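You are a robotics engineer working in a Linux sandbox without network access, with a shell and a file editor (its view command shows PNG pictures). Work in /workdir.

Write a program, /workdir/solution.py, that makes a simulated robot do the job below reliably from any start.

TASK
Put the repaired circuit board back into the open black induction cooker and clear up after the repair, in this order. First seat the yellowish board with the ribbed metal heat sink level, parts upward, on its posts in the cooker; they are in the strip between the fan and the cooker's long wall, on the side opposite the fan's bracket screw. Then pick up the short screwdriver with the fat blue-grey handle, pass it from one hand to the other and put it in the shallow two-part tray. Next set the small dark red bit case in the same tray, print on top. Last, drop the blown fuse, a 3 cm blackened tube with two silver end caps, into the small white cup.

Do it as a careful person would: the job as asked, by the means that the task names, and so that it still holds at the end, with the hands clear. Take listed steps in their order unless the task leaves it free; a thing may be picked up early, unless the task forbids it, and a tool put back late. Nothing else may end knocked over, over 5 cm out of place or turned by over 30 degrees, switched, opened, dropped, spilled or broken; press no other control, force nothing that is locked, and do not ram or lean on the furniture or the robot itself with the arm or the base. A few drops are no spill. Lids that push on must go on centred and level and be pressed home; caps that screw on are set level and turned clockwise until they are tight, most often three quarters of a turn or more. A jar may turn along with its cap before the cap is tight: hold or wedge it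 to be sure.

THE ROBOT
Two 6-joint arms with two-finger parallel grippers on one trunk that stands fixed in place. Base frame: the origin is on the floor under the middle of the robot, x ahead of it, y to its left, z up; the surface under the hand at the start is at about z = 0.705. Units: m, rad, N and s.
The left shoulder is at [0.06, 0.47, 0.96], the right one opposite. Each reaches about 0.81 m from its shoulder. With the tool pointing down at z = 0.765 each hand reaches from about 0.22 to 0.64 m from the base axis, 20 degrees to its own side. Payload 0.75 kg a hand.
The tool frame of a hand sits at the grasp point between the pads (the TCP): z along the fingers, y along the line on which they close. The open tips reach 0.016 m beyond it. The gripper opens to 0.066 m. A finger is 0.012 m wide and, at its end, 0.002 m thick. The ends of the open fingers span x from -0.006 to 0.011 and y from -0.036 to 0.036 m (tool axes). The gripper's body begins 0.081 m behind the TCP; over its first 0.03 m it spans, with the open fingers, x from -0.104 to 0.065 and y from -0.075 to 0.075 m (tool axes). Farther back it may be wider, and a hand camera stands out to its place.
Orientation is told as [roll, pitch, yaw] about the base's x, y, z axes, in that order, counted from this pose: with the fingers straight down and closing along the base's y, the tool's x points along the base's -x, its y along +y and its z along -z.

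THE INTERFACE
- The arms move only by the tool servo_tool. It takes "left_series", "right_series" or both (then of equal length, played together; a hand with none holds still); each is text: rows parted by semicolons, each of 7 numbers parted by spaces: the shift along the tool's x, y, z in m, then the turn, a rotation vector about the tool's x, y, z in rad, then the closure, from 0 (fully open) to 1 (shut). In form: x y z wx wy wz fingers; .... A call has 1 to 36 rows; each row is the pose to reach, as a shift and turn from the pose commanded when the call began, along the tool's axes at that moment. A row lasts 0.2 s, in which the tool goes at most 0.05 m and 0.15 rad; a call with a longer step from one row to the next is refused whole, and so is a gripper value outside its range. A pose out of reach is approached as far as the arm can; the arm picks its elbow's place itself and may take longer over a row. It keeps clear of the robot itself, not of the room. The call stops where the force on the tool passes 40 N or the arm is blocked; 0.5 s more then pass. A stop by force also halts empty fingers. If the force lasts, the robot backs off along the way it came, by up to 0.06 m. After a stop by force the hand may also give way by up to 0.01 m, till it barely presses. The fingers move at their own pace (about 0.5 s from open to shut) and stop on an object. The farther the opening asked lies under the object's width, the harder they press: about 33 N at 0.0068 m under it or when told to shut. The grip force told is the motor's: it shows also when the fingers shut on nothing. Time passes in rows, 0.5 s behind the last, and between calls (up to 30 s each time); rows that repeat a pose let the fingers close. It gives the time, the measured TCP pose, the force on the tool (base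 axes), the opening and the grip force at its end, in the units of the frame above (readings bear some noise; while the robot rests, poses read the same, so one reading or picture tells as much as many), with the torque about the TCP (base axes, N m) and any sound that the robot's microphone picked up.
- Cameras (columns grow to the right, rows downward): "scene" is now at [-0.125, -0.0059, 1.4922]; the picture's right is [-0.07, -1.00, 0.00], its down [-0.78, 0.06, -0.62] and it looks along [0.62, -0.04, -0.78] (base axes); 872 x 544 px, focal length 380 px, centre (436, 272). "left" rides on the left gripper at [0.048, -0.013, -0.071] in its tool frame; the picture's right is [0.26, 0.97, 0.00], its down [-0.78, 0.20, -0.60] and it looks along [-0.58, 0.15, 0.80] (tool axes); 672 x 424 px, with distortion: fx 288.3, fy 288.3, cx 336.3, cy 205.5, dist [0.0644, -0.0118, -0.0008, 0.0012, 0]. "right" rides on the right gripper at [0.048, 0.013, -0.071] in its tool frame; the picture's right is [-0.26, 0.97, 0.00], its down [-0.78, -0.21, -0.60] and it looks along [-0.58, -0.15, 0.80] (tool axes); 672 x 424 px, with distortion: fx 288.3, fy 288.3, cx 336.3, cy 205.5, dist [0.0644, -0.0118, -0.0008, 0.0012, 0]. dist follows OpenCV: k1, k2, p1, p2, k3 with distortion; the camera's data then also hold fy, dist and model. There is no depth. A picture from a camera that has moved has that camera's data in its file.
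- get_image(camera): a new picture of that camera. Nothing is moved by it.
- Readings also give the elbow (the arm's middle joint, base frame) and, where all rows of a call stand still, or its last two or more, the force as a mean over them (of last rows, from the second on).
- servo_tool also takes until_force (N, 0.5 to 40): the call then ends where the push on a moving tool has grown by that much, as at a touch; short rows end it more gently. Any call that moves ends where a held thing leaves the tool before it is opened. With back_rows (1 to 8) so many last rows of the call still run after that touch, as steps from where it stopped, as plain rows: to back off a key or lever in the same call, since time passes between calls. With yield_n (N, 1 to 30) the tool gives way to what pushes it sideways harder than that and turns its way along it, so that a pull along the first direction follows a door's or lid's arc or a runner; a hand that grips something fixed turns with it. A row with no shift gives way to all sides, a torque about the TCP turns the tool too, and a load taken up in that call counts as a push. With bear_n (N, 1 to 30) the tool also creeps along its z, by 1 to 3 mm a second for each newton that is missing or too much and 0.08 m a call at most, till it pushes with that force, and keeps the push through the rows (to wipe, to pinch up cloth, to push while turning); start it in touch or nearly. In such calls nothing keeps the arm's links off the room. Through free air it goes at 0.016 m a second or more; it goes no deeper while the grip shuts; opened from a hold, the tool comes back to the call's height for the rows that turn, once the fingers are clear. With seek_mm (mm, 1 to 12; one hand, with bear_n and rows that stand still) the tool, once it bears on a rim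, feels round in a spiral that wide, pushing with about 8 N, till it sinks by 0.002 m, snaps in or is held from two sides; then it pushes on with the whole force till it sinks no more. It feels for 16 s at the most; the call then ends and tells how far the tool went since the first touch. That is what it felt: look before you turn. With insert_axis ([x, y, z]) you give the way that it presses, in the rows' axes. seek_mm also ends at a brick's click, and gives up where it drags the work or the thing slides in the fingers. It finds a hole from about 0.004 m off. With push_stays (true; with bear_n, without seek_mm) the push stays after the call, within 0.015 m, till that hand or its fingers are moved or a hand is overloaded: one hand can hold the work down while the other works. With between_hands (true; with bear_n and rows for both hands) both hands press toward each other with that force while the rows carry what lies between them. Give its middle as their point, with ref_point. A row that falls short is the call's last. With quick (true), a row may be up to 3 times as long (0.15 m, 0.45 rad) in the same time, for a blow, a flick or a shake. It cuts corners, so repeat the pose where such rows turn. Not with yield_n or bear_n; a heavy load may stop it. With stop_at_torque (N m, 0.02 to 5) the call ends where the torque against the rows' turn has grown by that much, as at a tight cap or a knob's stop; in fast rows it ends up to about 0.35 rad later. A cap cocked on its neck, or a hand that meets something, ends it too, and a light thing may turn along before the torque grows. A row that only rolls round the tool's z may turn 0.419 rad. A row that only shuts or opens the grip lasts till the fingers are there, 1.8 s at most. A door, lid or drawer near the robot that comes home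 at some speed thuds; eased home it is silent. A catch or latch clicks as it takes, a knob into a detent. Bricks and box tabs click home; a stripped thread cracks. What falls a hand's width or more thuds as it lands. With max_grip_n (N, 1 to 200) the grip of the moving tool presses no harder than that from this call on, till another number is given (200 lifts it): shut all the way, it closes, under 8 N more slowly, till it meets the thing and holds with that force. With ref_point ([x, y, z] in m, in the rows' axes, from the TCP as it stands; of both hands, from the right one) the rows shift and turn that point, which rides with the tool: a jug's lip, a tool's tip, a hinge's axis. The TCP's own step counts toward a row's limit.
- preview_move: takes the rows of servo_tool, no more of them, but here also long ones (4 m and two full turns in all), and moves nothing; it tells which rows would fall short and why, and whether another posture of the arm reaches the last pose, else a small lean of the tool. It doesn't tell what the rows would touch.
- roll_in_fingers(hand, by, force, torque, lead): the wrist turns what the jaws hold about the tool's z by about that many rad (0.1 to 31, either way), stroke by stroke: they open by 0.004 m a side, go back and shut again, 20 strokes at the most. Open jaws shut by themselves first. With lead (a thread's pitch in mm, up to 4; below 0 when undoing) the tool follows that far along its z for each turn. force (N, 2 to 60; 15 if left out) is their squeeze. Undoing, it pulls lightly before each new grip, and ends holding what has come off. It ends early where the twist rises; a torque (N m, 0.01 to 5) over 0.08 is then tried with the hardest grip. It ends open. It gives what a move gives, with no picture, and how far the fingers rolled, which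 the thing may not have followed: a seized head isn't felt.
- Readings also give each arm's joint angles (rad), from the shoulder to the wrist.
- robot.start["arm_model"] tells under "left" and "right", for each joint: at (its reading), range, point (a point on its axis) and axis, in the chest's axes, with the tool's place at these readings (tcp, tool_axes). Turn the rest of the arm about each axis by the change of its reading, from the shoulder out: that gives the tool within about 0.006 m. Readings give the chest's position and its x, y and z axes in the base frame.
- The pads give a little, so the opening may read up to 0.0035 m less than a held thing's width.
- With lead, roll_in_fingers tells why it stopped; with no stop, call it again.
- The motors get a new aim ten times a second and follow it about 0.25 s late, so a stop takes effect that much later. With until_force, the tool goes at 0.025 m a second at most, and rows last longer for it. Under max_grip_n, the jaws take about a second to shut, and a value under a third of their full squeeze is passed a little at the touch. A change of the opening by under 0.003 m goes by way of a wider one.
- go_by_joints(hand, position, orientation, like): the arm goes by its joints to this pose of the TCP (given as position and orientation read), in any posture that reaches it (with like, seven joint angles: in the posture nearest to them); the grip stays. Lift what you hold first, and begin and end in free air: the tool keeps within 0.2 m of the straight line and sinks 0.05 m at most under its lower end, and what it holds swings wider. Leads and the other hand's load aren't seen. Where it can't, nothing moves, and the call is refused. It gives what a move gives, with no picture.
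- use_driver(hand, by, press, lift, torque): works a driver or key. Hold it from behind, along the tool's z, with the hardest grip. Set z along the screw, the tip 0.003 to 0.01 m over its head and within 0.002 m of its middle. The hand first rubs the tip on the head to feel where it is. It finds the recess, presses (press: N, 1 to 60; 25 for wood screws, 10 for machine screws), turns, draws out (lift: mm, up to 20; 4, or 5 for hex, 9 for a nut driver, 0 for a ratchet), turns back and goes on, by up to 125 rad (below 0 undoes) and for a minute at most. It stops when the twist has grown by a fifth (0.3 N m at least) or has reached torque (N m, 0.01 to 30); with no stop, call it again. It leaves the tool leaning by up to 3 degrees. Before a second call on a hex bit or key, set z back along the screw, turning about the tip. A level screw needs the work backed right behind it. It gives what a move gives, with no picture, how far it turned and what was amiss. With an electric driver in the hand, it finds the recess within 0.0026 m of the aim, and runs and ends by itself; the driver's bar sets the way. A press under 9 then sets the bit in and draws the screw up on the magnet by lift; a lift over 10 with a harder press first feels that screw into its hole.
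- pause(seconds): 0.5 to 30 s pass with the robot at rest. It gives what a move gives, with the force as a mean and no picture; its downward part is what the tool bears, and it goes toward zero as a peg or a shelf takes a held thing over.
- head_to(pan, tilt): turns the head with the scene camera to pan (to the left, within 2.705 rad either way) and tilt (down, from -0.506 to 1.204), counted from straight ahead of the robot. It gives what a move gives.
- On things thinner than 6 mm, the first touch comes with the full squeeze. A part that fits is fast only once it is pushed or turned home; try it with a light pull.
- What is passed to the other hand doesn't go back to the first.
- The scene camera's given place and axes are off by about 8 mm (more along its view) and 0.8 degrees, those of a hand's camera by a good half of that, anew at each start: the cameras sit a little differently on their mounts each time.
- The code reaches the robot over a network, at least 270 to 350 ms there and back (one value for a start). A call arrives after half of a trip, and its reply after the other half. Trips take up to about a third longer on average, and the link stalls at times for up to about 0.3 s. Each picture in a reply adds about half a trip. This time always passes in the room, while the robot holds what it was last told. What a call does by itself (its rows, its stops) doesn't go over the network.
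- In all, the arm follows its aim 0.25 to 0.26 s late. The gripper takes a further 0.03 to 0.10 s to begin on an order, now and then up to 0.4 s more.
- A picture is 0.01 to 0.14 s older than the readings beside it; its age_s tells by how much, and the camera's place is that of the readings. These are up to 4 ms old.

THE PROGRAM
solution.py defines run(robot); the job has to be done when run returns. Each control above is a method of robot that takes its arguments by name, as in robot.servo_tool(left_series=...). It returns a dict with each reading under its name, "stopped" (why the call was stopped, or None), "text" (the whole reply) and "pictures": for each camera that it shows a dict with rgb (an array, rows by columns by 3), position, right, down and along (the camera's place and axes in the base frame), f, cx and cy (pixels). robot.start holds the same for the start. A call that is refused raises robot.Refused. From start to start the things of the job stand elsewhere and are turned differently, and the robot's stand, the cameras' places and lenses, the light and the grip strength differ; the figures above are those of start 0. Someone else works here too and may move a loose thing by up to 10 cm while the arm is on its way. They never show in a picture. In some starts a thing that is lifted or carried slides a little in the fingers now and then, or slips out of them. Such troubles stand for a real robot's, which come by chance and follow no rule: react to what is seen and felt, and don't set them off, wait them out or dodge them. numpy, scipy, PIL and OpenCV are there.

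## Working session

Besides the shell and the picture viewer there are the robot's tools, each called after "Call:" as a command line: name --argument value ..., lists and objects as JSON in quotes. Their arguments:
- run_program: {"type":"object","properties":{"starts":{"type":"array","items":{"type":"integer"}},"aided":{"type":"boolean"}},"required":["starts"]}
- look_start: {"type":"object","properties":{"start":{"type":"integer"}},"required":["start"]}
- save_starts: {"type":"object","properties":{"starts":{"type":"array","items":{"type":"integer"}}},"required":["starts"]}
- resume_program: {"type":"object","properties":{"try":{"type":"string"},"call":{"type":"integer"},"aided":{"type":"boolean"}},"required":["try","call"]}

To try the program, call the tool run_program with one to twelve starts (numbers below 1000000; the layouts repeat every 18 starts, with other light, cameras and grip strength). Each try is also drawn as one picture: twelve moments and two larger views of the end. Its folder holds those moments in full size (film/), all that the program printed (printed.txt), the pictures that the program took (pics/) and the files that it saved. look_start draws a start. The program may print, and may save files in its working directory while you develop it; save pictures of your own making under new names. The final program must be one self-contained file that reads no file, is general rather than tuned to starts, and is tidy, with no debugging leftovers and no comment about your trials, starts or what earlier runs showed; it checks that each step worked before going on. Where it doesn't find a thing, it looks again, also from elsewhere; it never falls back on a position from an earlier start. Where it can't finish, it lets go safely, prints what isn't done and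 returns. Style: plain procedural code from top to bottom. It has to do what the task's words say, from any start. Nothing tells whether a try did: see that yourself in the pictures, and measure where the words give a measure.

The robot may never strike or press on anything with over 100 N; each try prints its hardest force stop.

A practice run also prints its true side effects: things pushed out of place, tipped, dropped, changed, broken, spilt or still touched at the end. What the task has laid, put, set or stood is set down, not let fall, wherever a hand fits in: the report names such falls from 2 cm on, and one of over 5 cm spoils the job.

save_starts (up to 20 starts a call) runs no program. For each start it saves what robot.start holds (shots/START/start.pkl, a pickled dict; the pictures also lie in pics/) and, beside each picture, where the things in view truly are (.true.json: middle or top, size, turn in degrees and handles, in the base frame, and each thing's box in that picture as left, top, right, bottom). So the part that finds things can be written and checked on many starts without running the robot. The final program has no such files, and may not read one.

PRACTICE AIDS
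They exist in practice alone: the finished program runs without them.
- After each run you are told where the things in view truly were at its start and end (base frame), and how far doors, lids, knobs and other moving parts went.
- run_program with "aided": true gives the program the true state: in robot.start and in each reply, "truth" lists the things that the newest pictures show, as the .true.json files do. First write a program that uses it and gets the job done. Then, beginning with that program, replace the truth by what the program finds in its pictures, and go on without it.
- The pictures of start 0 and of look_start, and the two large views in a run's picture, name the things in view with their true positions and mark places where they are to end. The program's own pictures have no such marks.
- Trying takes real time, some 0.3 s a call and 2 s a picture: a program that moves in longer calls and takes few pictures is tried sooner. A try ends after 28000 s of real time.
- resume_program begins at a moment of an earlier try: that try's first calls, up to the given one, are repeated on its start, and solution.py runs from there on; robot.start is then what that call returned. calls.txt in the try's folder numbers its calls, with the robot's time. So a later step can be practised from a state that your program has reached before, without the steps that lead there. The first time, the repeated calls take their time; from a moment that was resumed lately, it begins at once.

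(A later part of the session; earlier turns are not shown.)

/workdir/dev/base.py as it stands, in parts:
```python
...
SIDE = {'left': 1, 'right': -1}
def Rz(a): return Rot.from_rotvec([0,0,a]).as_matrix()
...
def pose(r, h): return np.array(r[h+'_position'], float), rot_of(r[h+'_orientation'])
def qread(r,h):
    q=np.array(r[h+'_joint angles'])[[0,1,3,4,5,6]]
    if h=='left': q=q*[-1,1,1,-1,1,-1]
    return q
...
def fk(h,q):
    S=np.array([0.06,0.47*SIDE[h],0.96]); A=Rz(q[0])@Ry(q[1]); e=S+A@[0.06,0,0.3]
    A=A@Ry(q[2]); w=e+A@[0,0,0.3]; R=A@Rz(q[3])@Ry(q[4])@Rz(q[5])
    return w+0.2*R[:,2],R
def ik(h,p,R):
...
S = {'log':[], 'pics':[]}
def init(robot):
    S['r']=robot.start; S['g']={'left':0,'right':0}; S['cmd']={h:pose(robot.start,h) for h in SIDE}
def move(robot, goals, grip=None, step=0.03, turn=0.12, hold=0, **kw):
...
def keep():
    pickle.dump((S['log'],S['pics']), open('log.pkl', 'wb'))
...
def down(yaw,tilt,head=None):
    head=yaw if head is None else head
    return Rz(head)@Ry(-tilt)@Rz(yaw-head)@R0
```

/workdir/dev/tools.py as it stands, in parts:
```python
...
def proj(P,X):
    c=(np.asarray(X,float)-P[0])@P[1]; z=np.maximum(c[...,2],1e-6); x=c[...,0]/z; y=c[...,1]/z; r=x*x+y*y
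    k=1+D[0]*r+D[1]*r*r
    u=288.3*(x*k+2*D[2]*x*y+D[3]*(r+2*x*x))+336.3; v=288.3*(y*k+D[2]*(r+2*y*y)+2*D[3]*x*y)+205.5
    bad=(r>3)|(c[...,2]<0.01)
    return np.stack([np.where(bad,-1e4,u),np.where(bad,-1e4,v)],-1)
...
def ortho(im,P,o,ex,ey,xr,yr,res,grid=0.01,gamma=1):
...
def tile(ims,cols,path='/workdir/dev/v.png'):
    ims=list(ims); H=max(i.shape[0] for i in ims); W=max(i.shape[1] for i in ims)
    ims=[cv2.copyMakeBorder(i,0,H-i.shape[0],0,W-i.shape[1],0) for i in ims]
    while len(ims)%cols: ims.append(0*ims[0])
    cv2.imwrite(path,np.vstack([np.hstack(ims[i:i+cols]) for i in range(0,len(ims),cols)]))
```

View /workdir/dev/v.png

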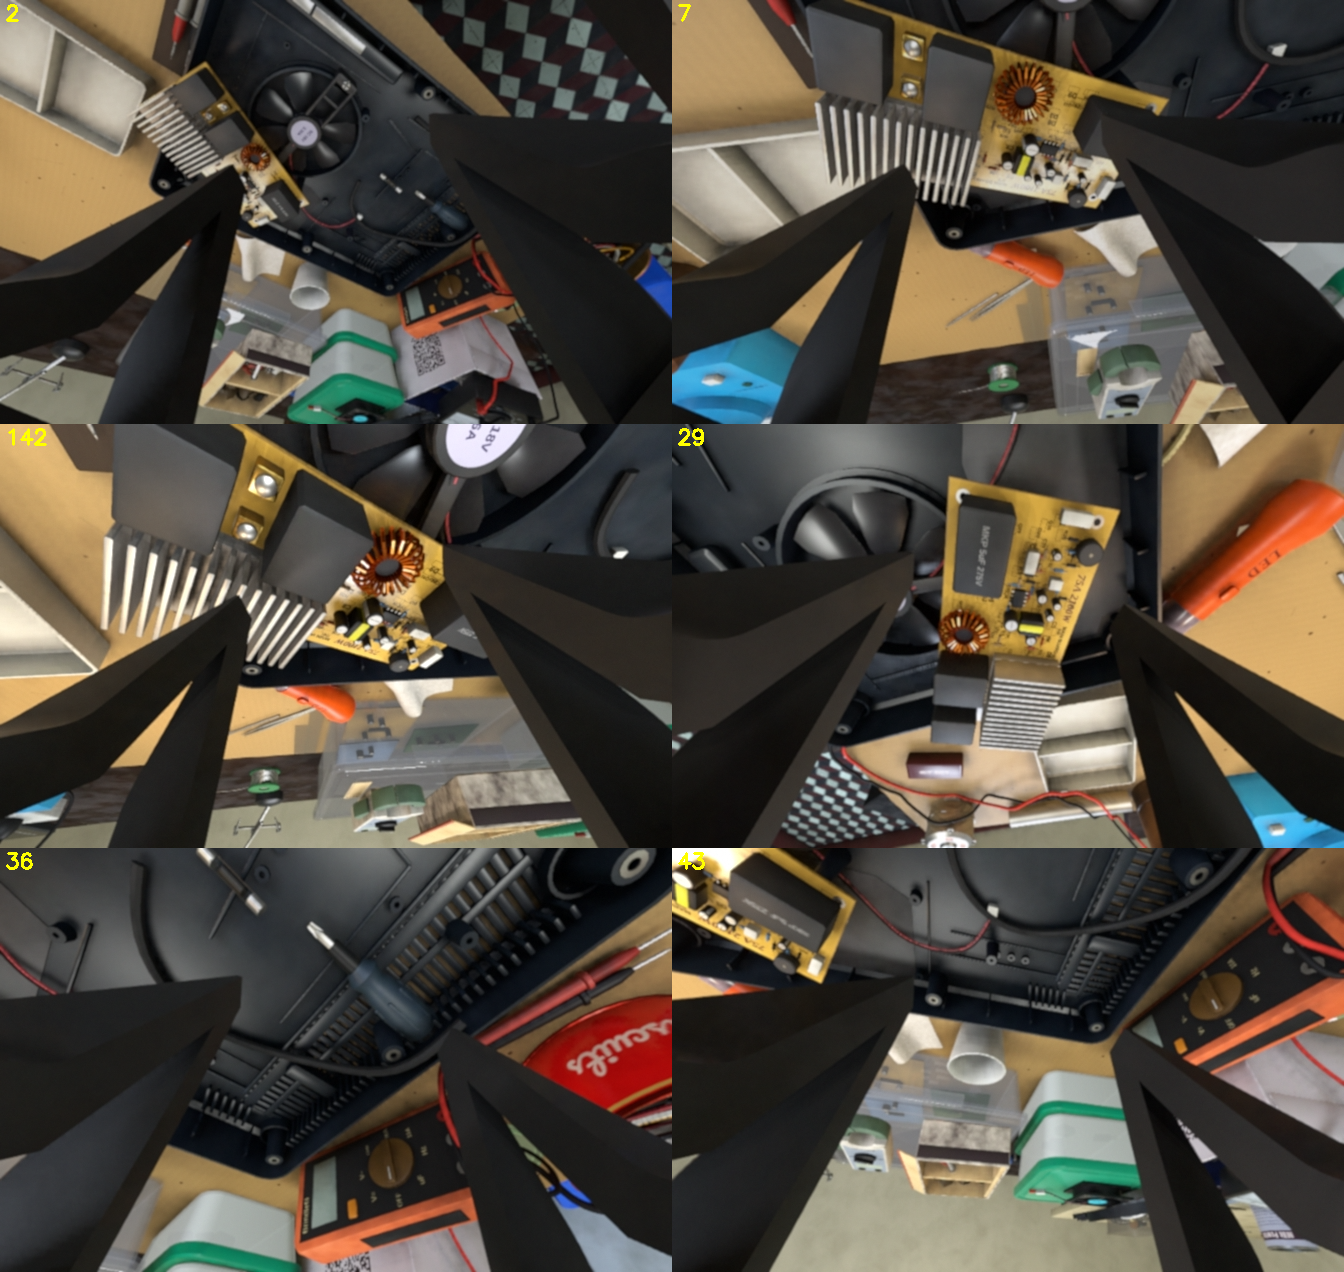

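```bash
cd /workdir; cat > dev/a3.py <<'E'
exec(open('/workdir/dev/tools.py').read())
I=pickle.load(open('/workdir/dev/I1.pkl','rb'))
A=Rz(np.radians(2)); O=np.array([0.398,0.084,0.739])+A@[0.0046,-0.0003,0]
c=(np.array([0.446,-0.029,0.743])-O)@A; B=Rz(np.radians(-118)); print(c,B)
ims=[]
for k,z in ((142,0.004),(142,0.027),(8,0.004),(8,0.027),(28,0.004),(28,0.027)):
    ims.append(ortho(I[k]['rgb'],I[k]['P'],c+[0,0,z],B[:,0],B[:,1],(-0.1,0.1),(-0.055,0.055),0.00025,0.01,0.7))
tile(ims,2)
E
python dev/a3.py
```

```text
[ 0.0394 -0.1143  0.004 ] [[-0.4695  0.8829  0.    ]
 [-0.8829 -0.4695 -0.    ]
 [-0.      0.      1.    ]]
```

View /workdir/dev/v.png

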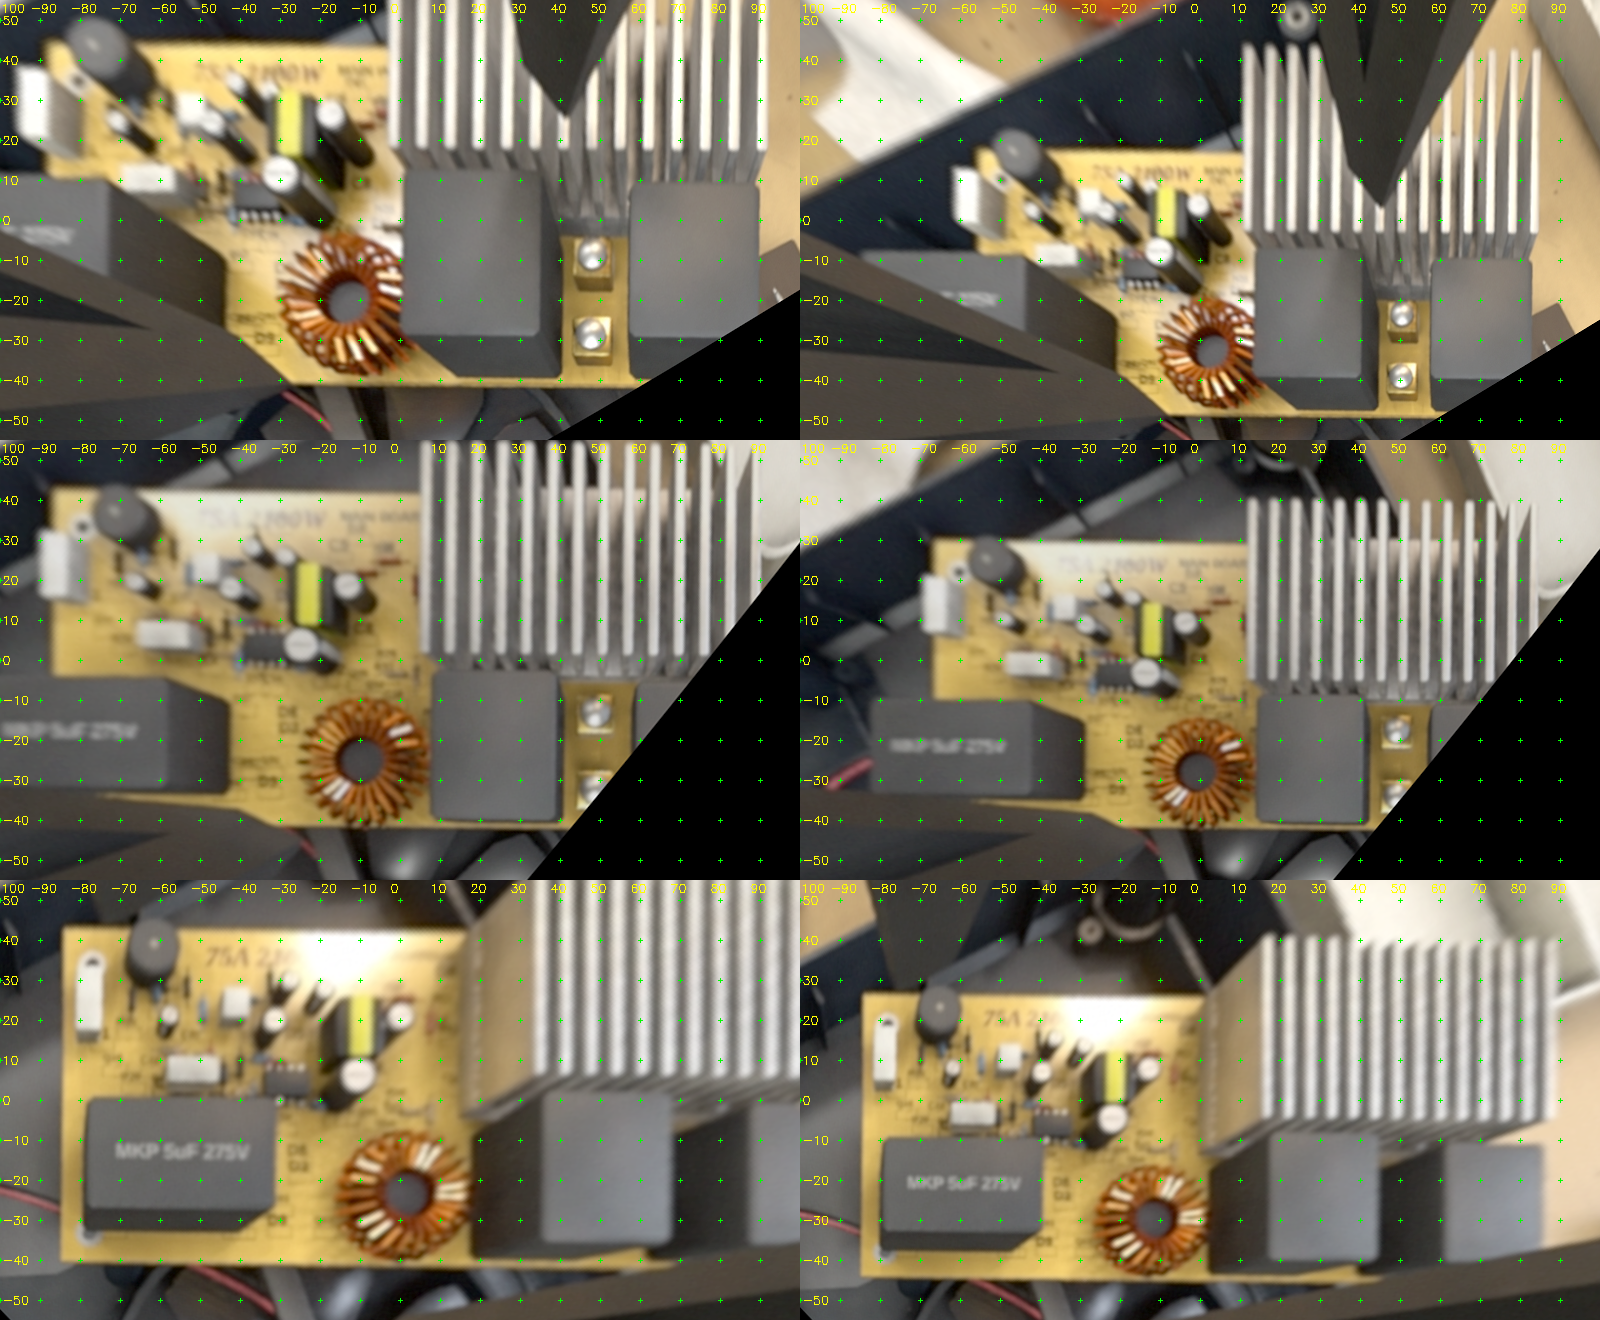

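```bash
cd /workdir; cat > dev/a4.py <<'E'
exec(open('/workdir/dev/tools.py').read())
from scipy.optimize import least_squares
from scipy.ndimage import map_coordinates
I=pickle.load(open('/workdir/dev/I1.pkl','rb'))
A=Rz(np.radians(2)); O=np.array([0.398,0.084,0.739])+A@[0.0046,-0.0003,0]
c=(np.array([0.446,-0.029,0.743])-O)@A; B=Rz(np.radians(-118))
def fmask(h):
    m=np.ones((424,672),np.uint8)
    cv2.fillPoly(m,[np.array([[0,120],[260,105],[265,150],[120,424],[0,424]] if h=='left' else [[672,105],[425,105],[425,150],[580,424],[672,424]])],0)
    cv2.fillPoly(m,[np.array([[410,170],[440,150],[672,270],[672,424],[460,424]] if h=='left' else [[265,170],[240,155],[0,280],[0,424],[215,424]])],0)
    m[:4]=0;m[-4:]=0;m[:,:4]=0;m[:,-4:]=0
    return m
# top rectangles u0,u1,v0,v1,z (mm)
names=['pcb','sink','mid','end','mkp']
x0=np.array([[-85,85,-41,41,4],[11,84,-3,41,27],[15,42,-40,-8,26],[58,84,-40,-8,26],[-80,-43,-33,-11,21]],float)
def pts(r):
    t=np.linspace(0.12,0.88,12); u=r[0]+t*(r[1]-r[0]); v=r[2]+t*(r[3]-r[2]); o=np.ones(12)
    P=np.r_[np.c_[u,o*r[2]],np.c_[u,o*r[3]],np.c_[o*r[0],v],np.c_[o*r[1],v]]
    T=np.r_[np.tile([1,0,0],(24,1)),np.tile([0,1,0],(24,1))]
    return np.c_[P,np.full(48,r[4])],T
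def hidden(P,eye,r):
    lo=np.array([r[0],r[2],0])+0.5; hi=np.array([r[1],r[3],r[4]])-0.5
    d=eye-P; t0=(lo-P)/d; t1=(hi-P)/d
    return np.maximum(np.minimum(t0,t1).max(1),0)<np.maximum(t0,t1).min(1)
V=[a for a in I if a['cnt']>100 and not a['moved'] and a['P'][0][2]<0.22]
x=np.r_[x0.ravel(),0,0,0]
def W(P,x): return c+(P/1000)@(B@Rot.from_rotvec(x[-3:]).as_matrix()).T
for reach in (4,3,2,2,1.5,1.5):
    obs=[]; X=x[:-3].reshape(-1,5); P=np.concatenate([pts(r)[0] for r in X]); T=np.concatenate([pts(r)[1] for r in X])
    for a in V:
        eye=(a['P'][0]-c)@B*1000; ok=np.ones(len(P),bool)
        for r in X: ok&=~hidden(P,eye,r+[-1,1,-1,1,0] if 0 else r)
        ok[:48]&=P[:48,0]<8
        ok[48:72]=False
        uv=proj(a['P'],W(P,x)); t=proj(a['P'],W(P+T,x))-uv; n=np.c_[t[:,1],-t[:,0]]/(np.linalg.norm(t,axis=1)[:,None]+1e-9)
        ui=np.clip(uv,0,[671,423]).astype(int); ok&=fmask(a['h'])[ui[:,1],ui[:,0]]>0
        if ok.sum()<10: continue
        s=np.arange(-6,6.01,0.25); q=(uv[ok,None]+n[ok,None]*s[:,None]).astype(np.float32)
        pr=cv2.remap(a['rgb'].astype(np.float32),q[...,0],q[...,1],cv2.INTER_CUBIC)
        g=np.linalg.norm(pr[:,4:]-pr[:,:-4],axis=2); sc=s[2:-2]; j=np.argmax(g*np.exp(-0.5*(sc/reach)**2)*(g>=np.roll(g,1,1))*(g>=np.roll(g,-1,1)),1)
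        good=g[np.arange(len(j)),j]>5
        obs.append((a,np.nonzero(ok)[0][good],(uv[ok]+n[ok]*sc[j,None])[good],n[ok][good]))
    def res(x):
        P=W(np.concatenate([pts(r)[0] for r in x[:-3].reshape(-1,5)]),x)
        return np.r_[np.concatenate([((proj(a['P'],P[k])-m)*n).sum(1) for a,k,m,n in obs]),0.01*(x[:-3]-x0.ravel())]
    s=least_squares(res,x,loss='cauchy',f_scale=0.4); x=s.x
    print(len(s.fun),np.median(abs(s.fun)))
for n,r in zip(names,x[:-3].reshape(-1,5)): print(n,np.round(r,1))
print(np.degrees(x[-3:]))
ims=[]
for k in (142,8,28,29,11,7):
    a=I[k]; im=cv2.resize(np.ascontiguousarray(a['rgb'][:,:,::-1]),None,fx=2,fy=2,interpolation=cv2.INTER_CUBIC)
    P=np.concatenate([pts(r)[0] for r in x[:-3].reshape(-1,5)]); uv=proj(a['P'],W(P,x))*2+0.5
    for p in uv: cv2.circle(im,(int(round(p[0])),int(round(p[1]))),1,(0,0,255),-1)
    m=np.clip(proj(a['P'],c)*2,[350,250],[994,598]).astype(int); ims.append(im[m[1]-250:m[1]+250,m[0]-350:m[0]+350])
tile(ims,2)
E
python dev/a4.py
```

```text
10344 0.40488566486275485
10716 0.3008093503428385
11088 0.2607103259807016
10843 0.25489202139842904
10810 0.24892714476550742
10855 0.2499650403265708
pcb [-84.6 100.4 -41.7  40.3   6.1]
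sink [14.7 81.3 18.9 30.3 30.7]
mid [ 14.9  41.1 -40.2  -9.   30.1]
end [ 57.9  82.2 -40.1 -10.8  30.1]
mkp [-79.3 -40.2 -34.2 -10.9  29.7]
[ 0.1331  0.1868 -0.5794]
```

View /workdir/dev/v.png

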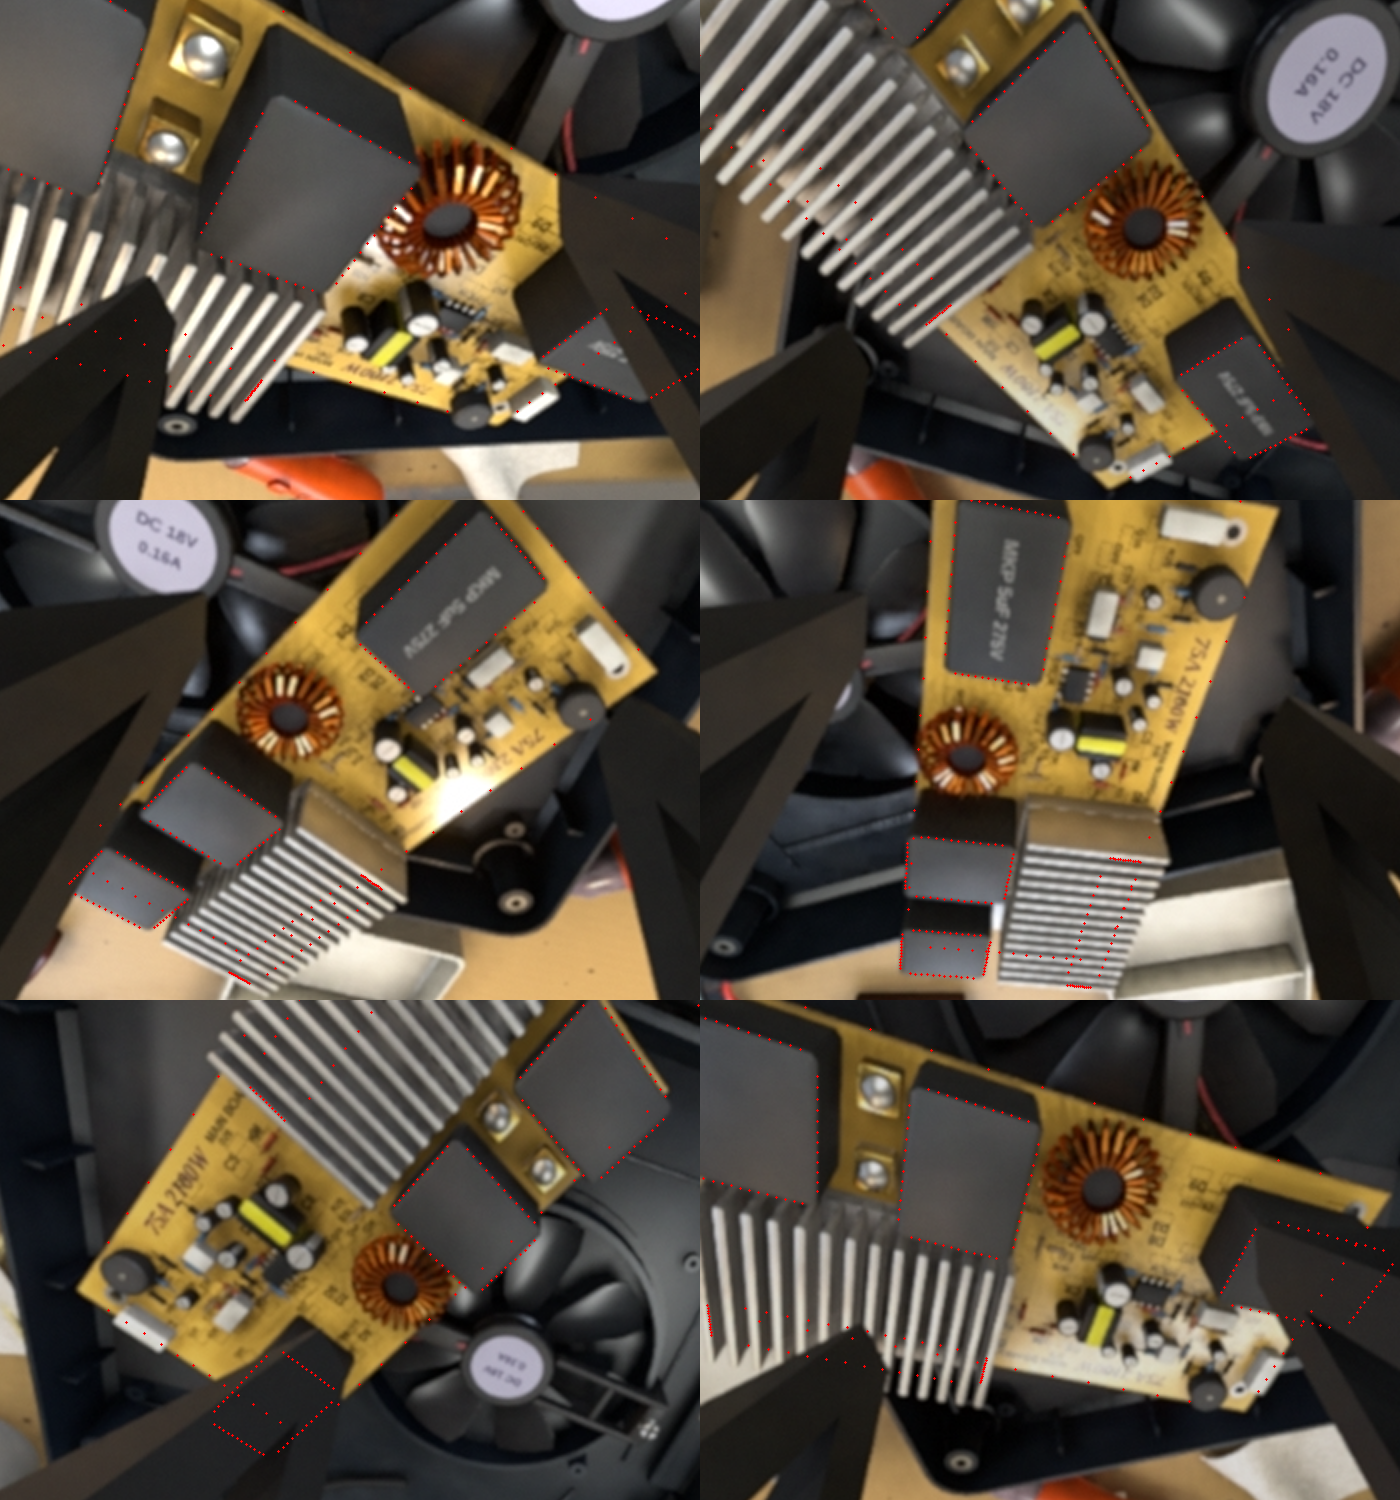

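```bash
cd /workdir; cp solution.py dev/tour_solution.py; cat > solution.py <<'E'
exec(open('/workdir/dev/base.py').read())
def run(robot):
    init(robot); rng=np.random.default_rng(0)
    p=pose(robot.start,'right')[0]
    move(robot,{'right':([0.30,-0.15,0.93],down(0,0)),'left':([0.33,0.2,0.95],down(0,0))})
    for base in ({'right':([0.40,-0.08,0.85],down(0,0.1)),'left':([0.38,0.22,0.86],down(-1,0))},{'right':([0.50,0.0,0.85],down(0,0.35)),'left':([0.55,0.22,0.87],down(-0.3,0.3))}):
        move(robot,base)
        q0={h:ik(h,*base[h]) for h in SIDE}; q={h:q0[h].copy() for h in SIDE}
        for k in range(90):
            for h in SIDE:
                d=rng.choice([0,0.003,0.006,0.012,0.025,0.04],6)*np.where(rng.random(6)<0.5-(q[h]-q0[h])/0.09,1,-1)
                q[h]=np.clip(q[h]+d,q0[h]-0.05,q0[h]+0.05)
            n=rng.choice([1,1,3,6])
            S.setdefault('n',[]).append(n)
            dd=max(np.linalg.norm(fk(h,q[h])[0]-S['cmd'][h][0]) for h in SIDE)
            move(robot,{h:fk(h,q[h]) for h in SIDE},step=min(0.04,dd/n+1e-6))
            if k%3==0: move(robot,dict(S['cmd']))
    keep()
E
```

```text
(no output)
```

Call:
run_program --starts '[0]' --aided true

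```text
start 0: the program ran to its end; ended at 341 s after 243 calls; force stops 8, the hardest at 40 N; side effects: none; picture: runs/006_start0/film.png
truly, at the start (base frame, m): cooker circuit board middle [0.446, -0.029, 0.756], turned -116.0 degrees; cooker's board posts top [0.491, 0.015, 0.715], turned -88.0 degrees; stubby screwdriver middle [0.372, 0.218, 0.717], turned -90.0 degrees; sorting tray middle [0.45, -0.23, 0.716], turned -90.0 degrees; dark red bit case middle [0.349, -0.221, 0.713], turned -18.0 degrees; blackened fuse middle [0.38, 0.139, 0.716], turned -90.0 degrees; parts washing cup middle [0.59, 0.19, 0.73], turned -90.0 degrees; lamp shade middle [0.605, -0.242, 1.047], turned to -0.0 degrees (shut -25.0, open 25.0); red-tipped tester probe middle [0.338, -0.123, 0.716], turned 3.0 degrees; black-tipped tester probe middle [0.336, -0.11, 0.716], turned 3.0 degrees; flat steel bar middle [0.312, -0.122, 0.708], turned -178.0 degrees; red tester lead middle [0.426, -0.312, 0.732]; black tester lead middle [0.411, -0.323, 0.732]; fan motor middle [0.289, -0.32, 0.726], turned -70.0 degrees; induction cooker base middle [0.398, 0.084, 0.725], turned -88.0 degrees; cooker fan rotor middle [0.381, 0.016, 0.718], turned to -0.0 degrees (shut 0.0, open 360.0)
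truly, at the end (base frame, m): cooker circuit board middle [0.446, -0.029, 0.756], turned -116.0 degrees; cooker's board posts top [0.491, 0.015, 0.715], turned -88.0 degrees; stubby screwdriver middle [0.372, 0.218, 0.717], turned -90.0 degrees; sorting tray middle [0.45, -0.23, 0.716], turned -90.0 degrees; dark red bit case middle [0.349, -0.221, 0.713], turned -18.0 degrees; blackened fuse middle [0.38, 0.139, 0.716], turned -90.0 degrees; parts washing cup middle [0.59, 0.19, 0.73], turned -90.0 degrees; digital multimeter dial middle [0.453, 0.317, 0.743], turned to -0.0 degrees (shut 0.0, open 135.0); digital multimeter middle [0.469, 0.333, 0.743], turned 6.0 degrees; cement resistor middle [0.705, 0.189, 0.797], turned 161.0 degrees; long bolt middle [0.712, 0.196, 0.798], turned -21.0 degrees; long bolt middle [0.7, 0.179, 0.798], turned 166.0 degrees; power transistor middle [0.705, 0.169, 0.802], turned -6.0 degrees; stiff wire offcut middle [0.561, 0.095, 0.707], turned -90.0 degrees; capacitor middle [0.724, 0.205, 0.789], turned 170.0 degrees; small fan rotor middle [0.696, 0.335, 0.838], turned to 0.0 degrees (shut 0.0, open 360.0)
truly, parts that move: lamp shade turns from -25 (shut) to 25 (open) degrees: -0 at the start, -0 to -0 on the way, -0 at the end; cooker fan rotor turns from 0 (shut) to 360 (open) degrees: -0 at the start, -0 to -0 on the way, -0 at the end; digital multimeter dial turns from 0 (shut) to 135 (open) degrees: -0 at the start, -0 to -0 on the way, -0 at the end; small fan rotor turns from 0 (shut) to 360 (open) degrees: 0 at the start, 0 to 0 on the way, 0 at the end
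!! None ['right hand out of reach, approached as far as the arm can: row 1 (row 1: joint 2 at its end (1 is at the shoulder); short by 0.021 m and 0.035 rad)']
!! stopped in row 1 (right hand): the force on the tool passed its limit at 40 N (the readings are from after the stop); the commanded pose is now the measured one []
!! stopped in row 1 (right hand): the force on the tool passed its limit at 40 N (the readings are from after the stop); the commanded pose is now the measured one ['right hand out of reach, approached as far as the arm can: row 1 (row 1: joint 2, 3 at its end (1 is at the shoulder); short by 0.011 m and 0.035 rad)']
!! stopped in row 3 (right hand): the force on the tool passed its limit at 40 N (the readings are from after the stop); the commanded pose is now the measured one []
!! stopped in row 3 (right hand): the force on the tool passed its limit at 40 N (the readings are from after the stop); the commanded pose is now the measured one []
!! stopped in row 4 (right hand): the force on the tool passed its limit at 40 N (the readings are from after the stop); the commanded pose is now the measured one []
!! stopped in row 3 (right hand): the force on the tool passed its limit at 40 N (the readings are from after the stop); the commanded pose is now the measured one []
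!! stopped in row 1 (right hand): the force on the tool passed its limit at 40 N (the readings are from after the stop); the commanded pose is now the measured one []
!! stopped in row 1 (right hand): the force on the tool passed its limit at 40 N (the readings are from after the stop); the commanded pose is now the measured one ['right hand out of reach, approached as far as the arm can: row 1 (row 1: joint 2, 3 at its end (1 is at the shoulder); short by 0.014 m and 0.017 rad)']
!! None ['right hand out of reach, approached as far as the arm can: row 1 (row 1: the arm is stretched; short by 0.01 m and 0.017 rad)']
```

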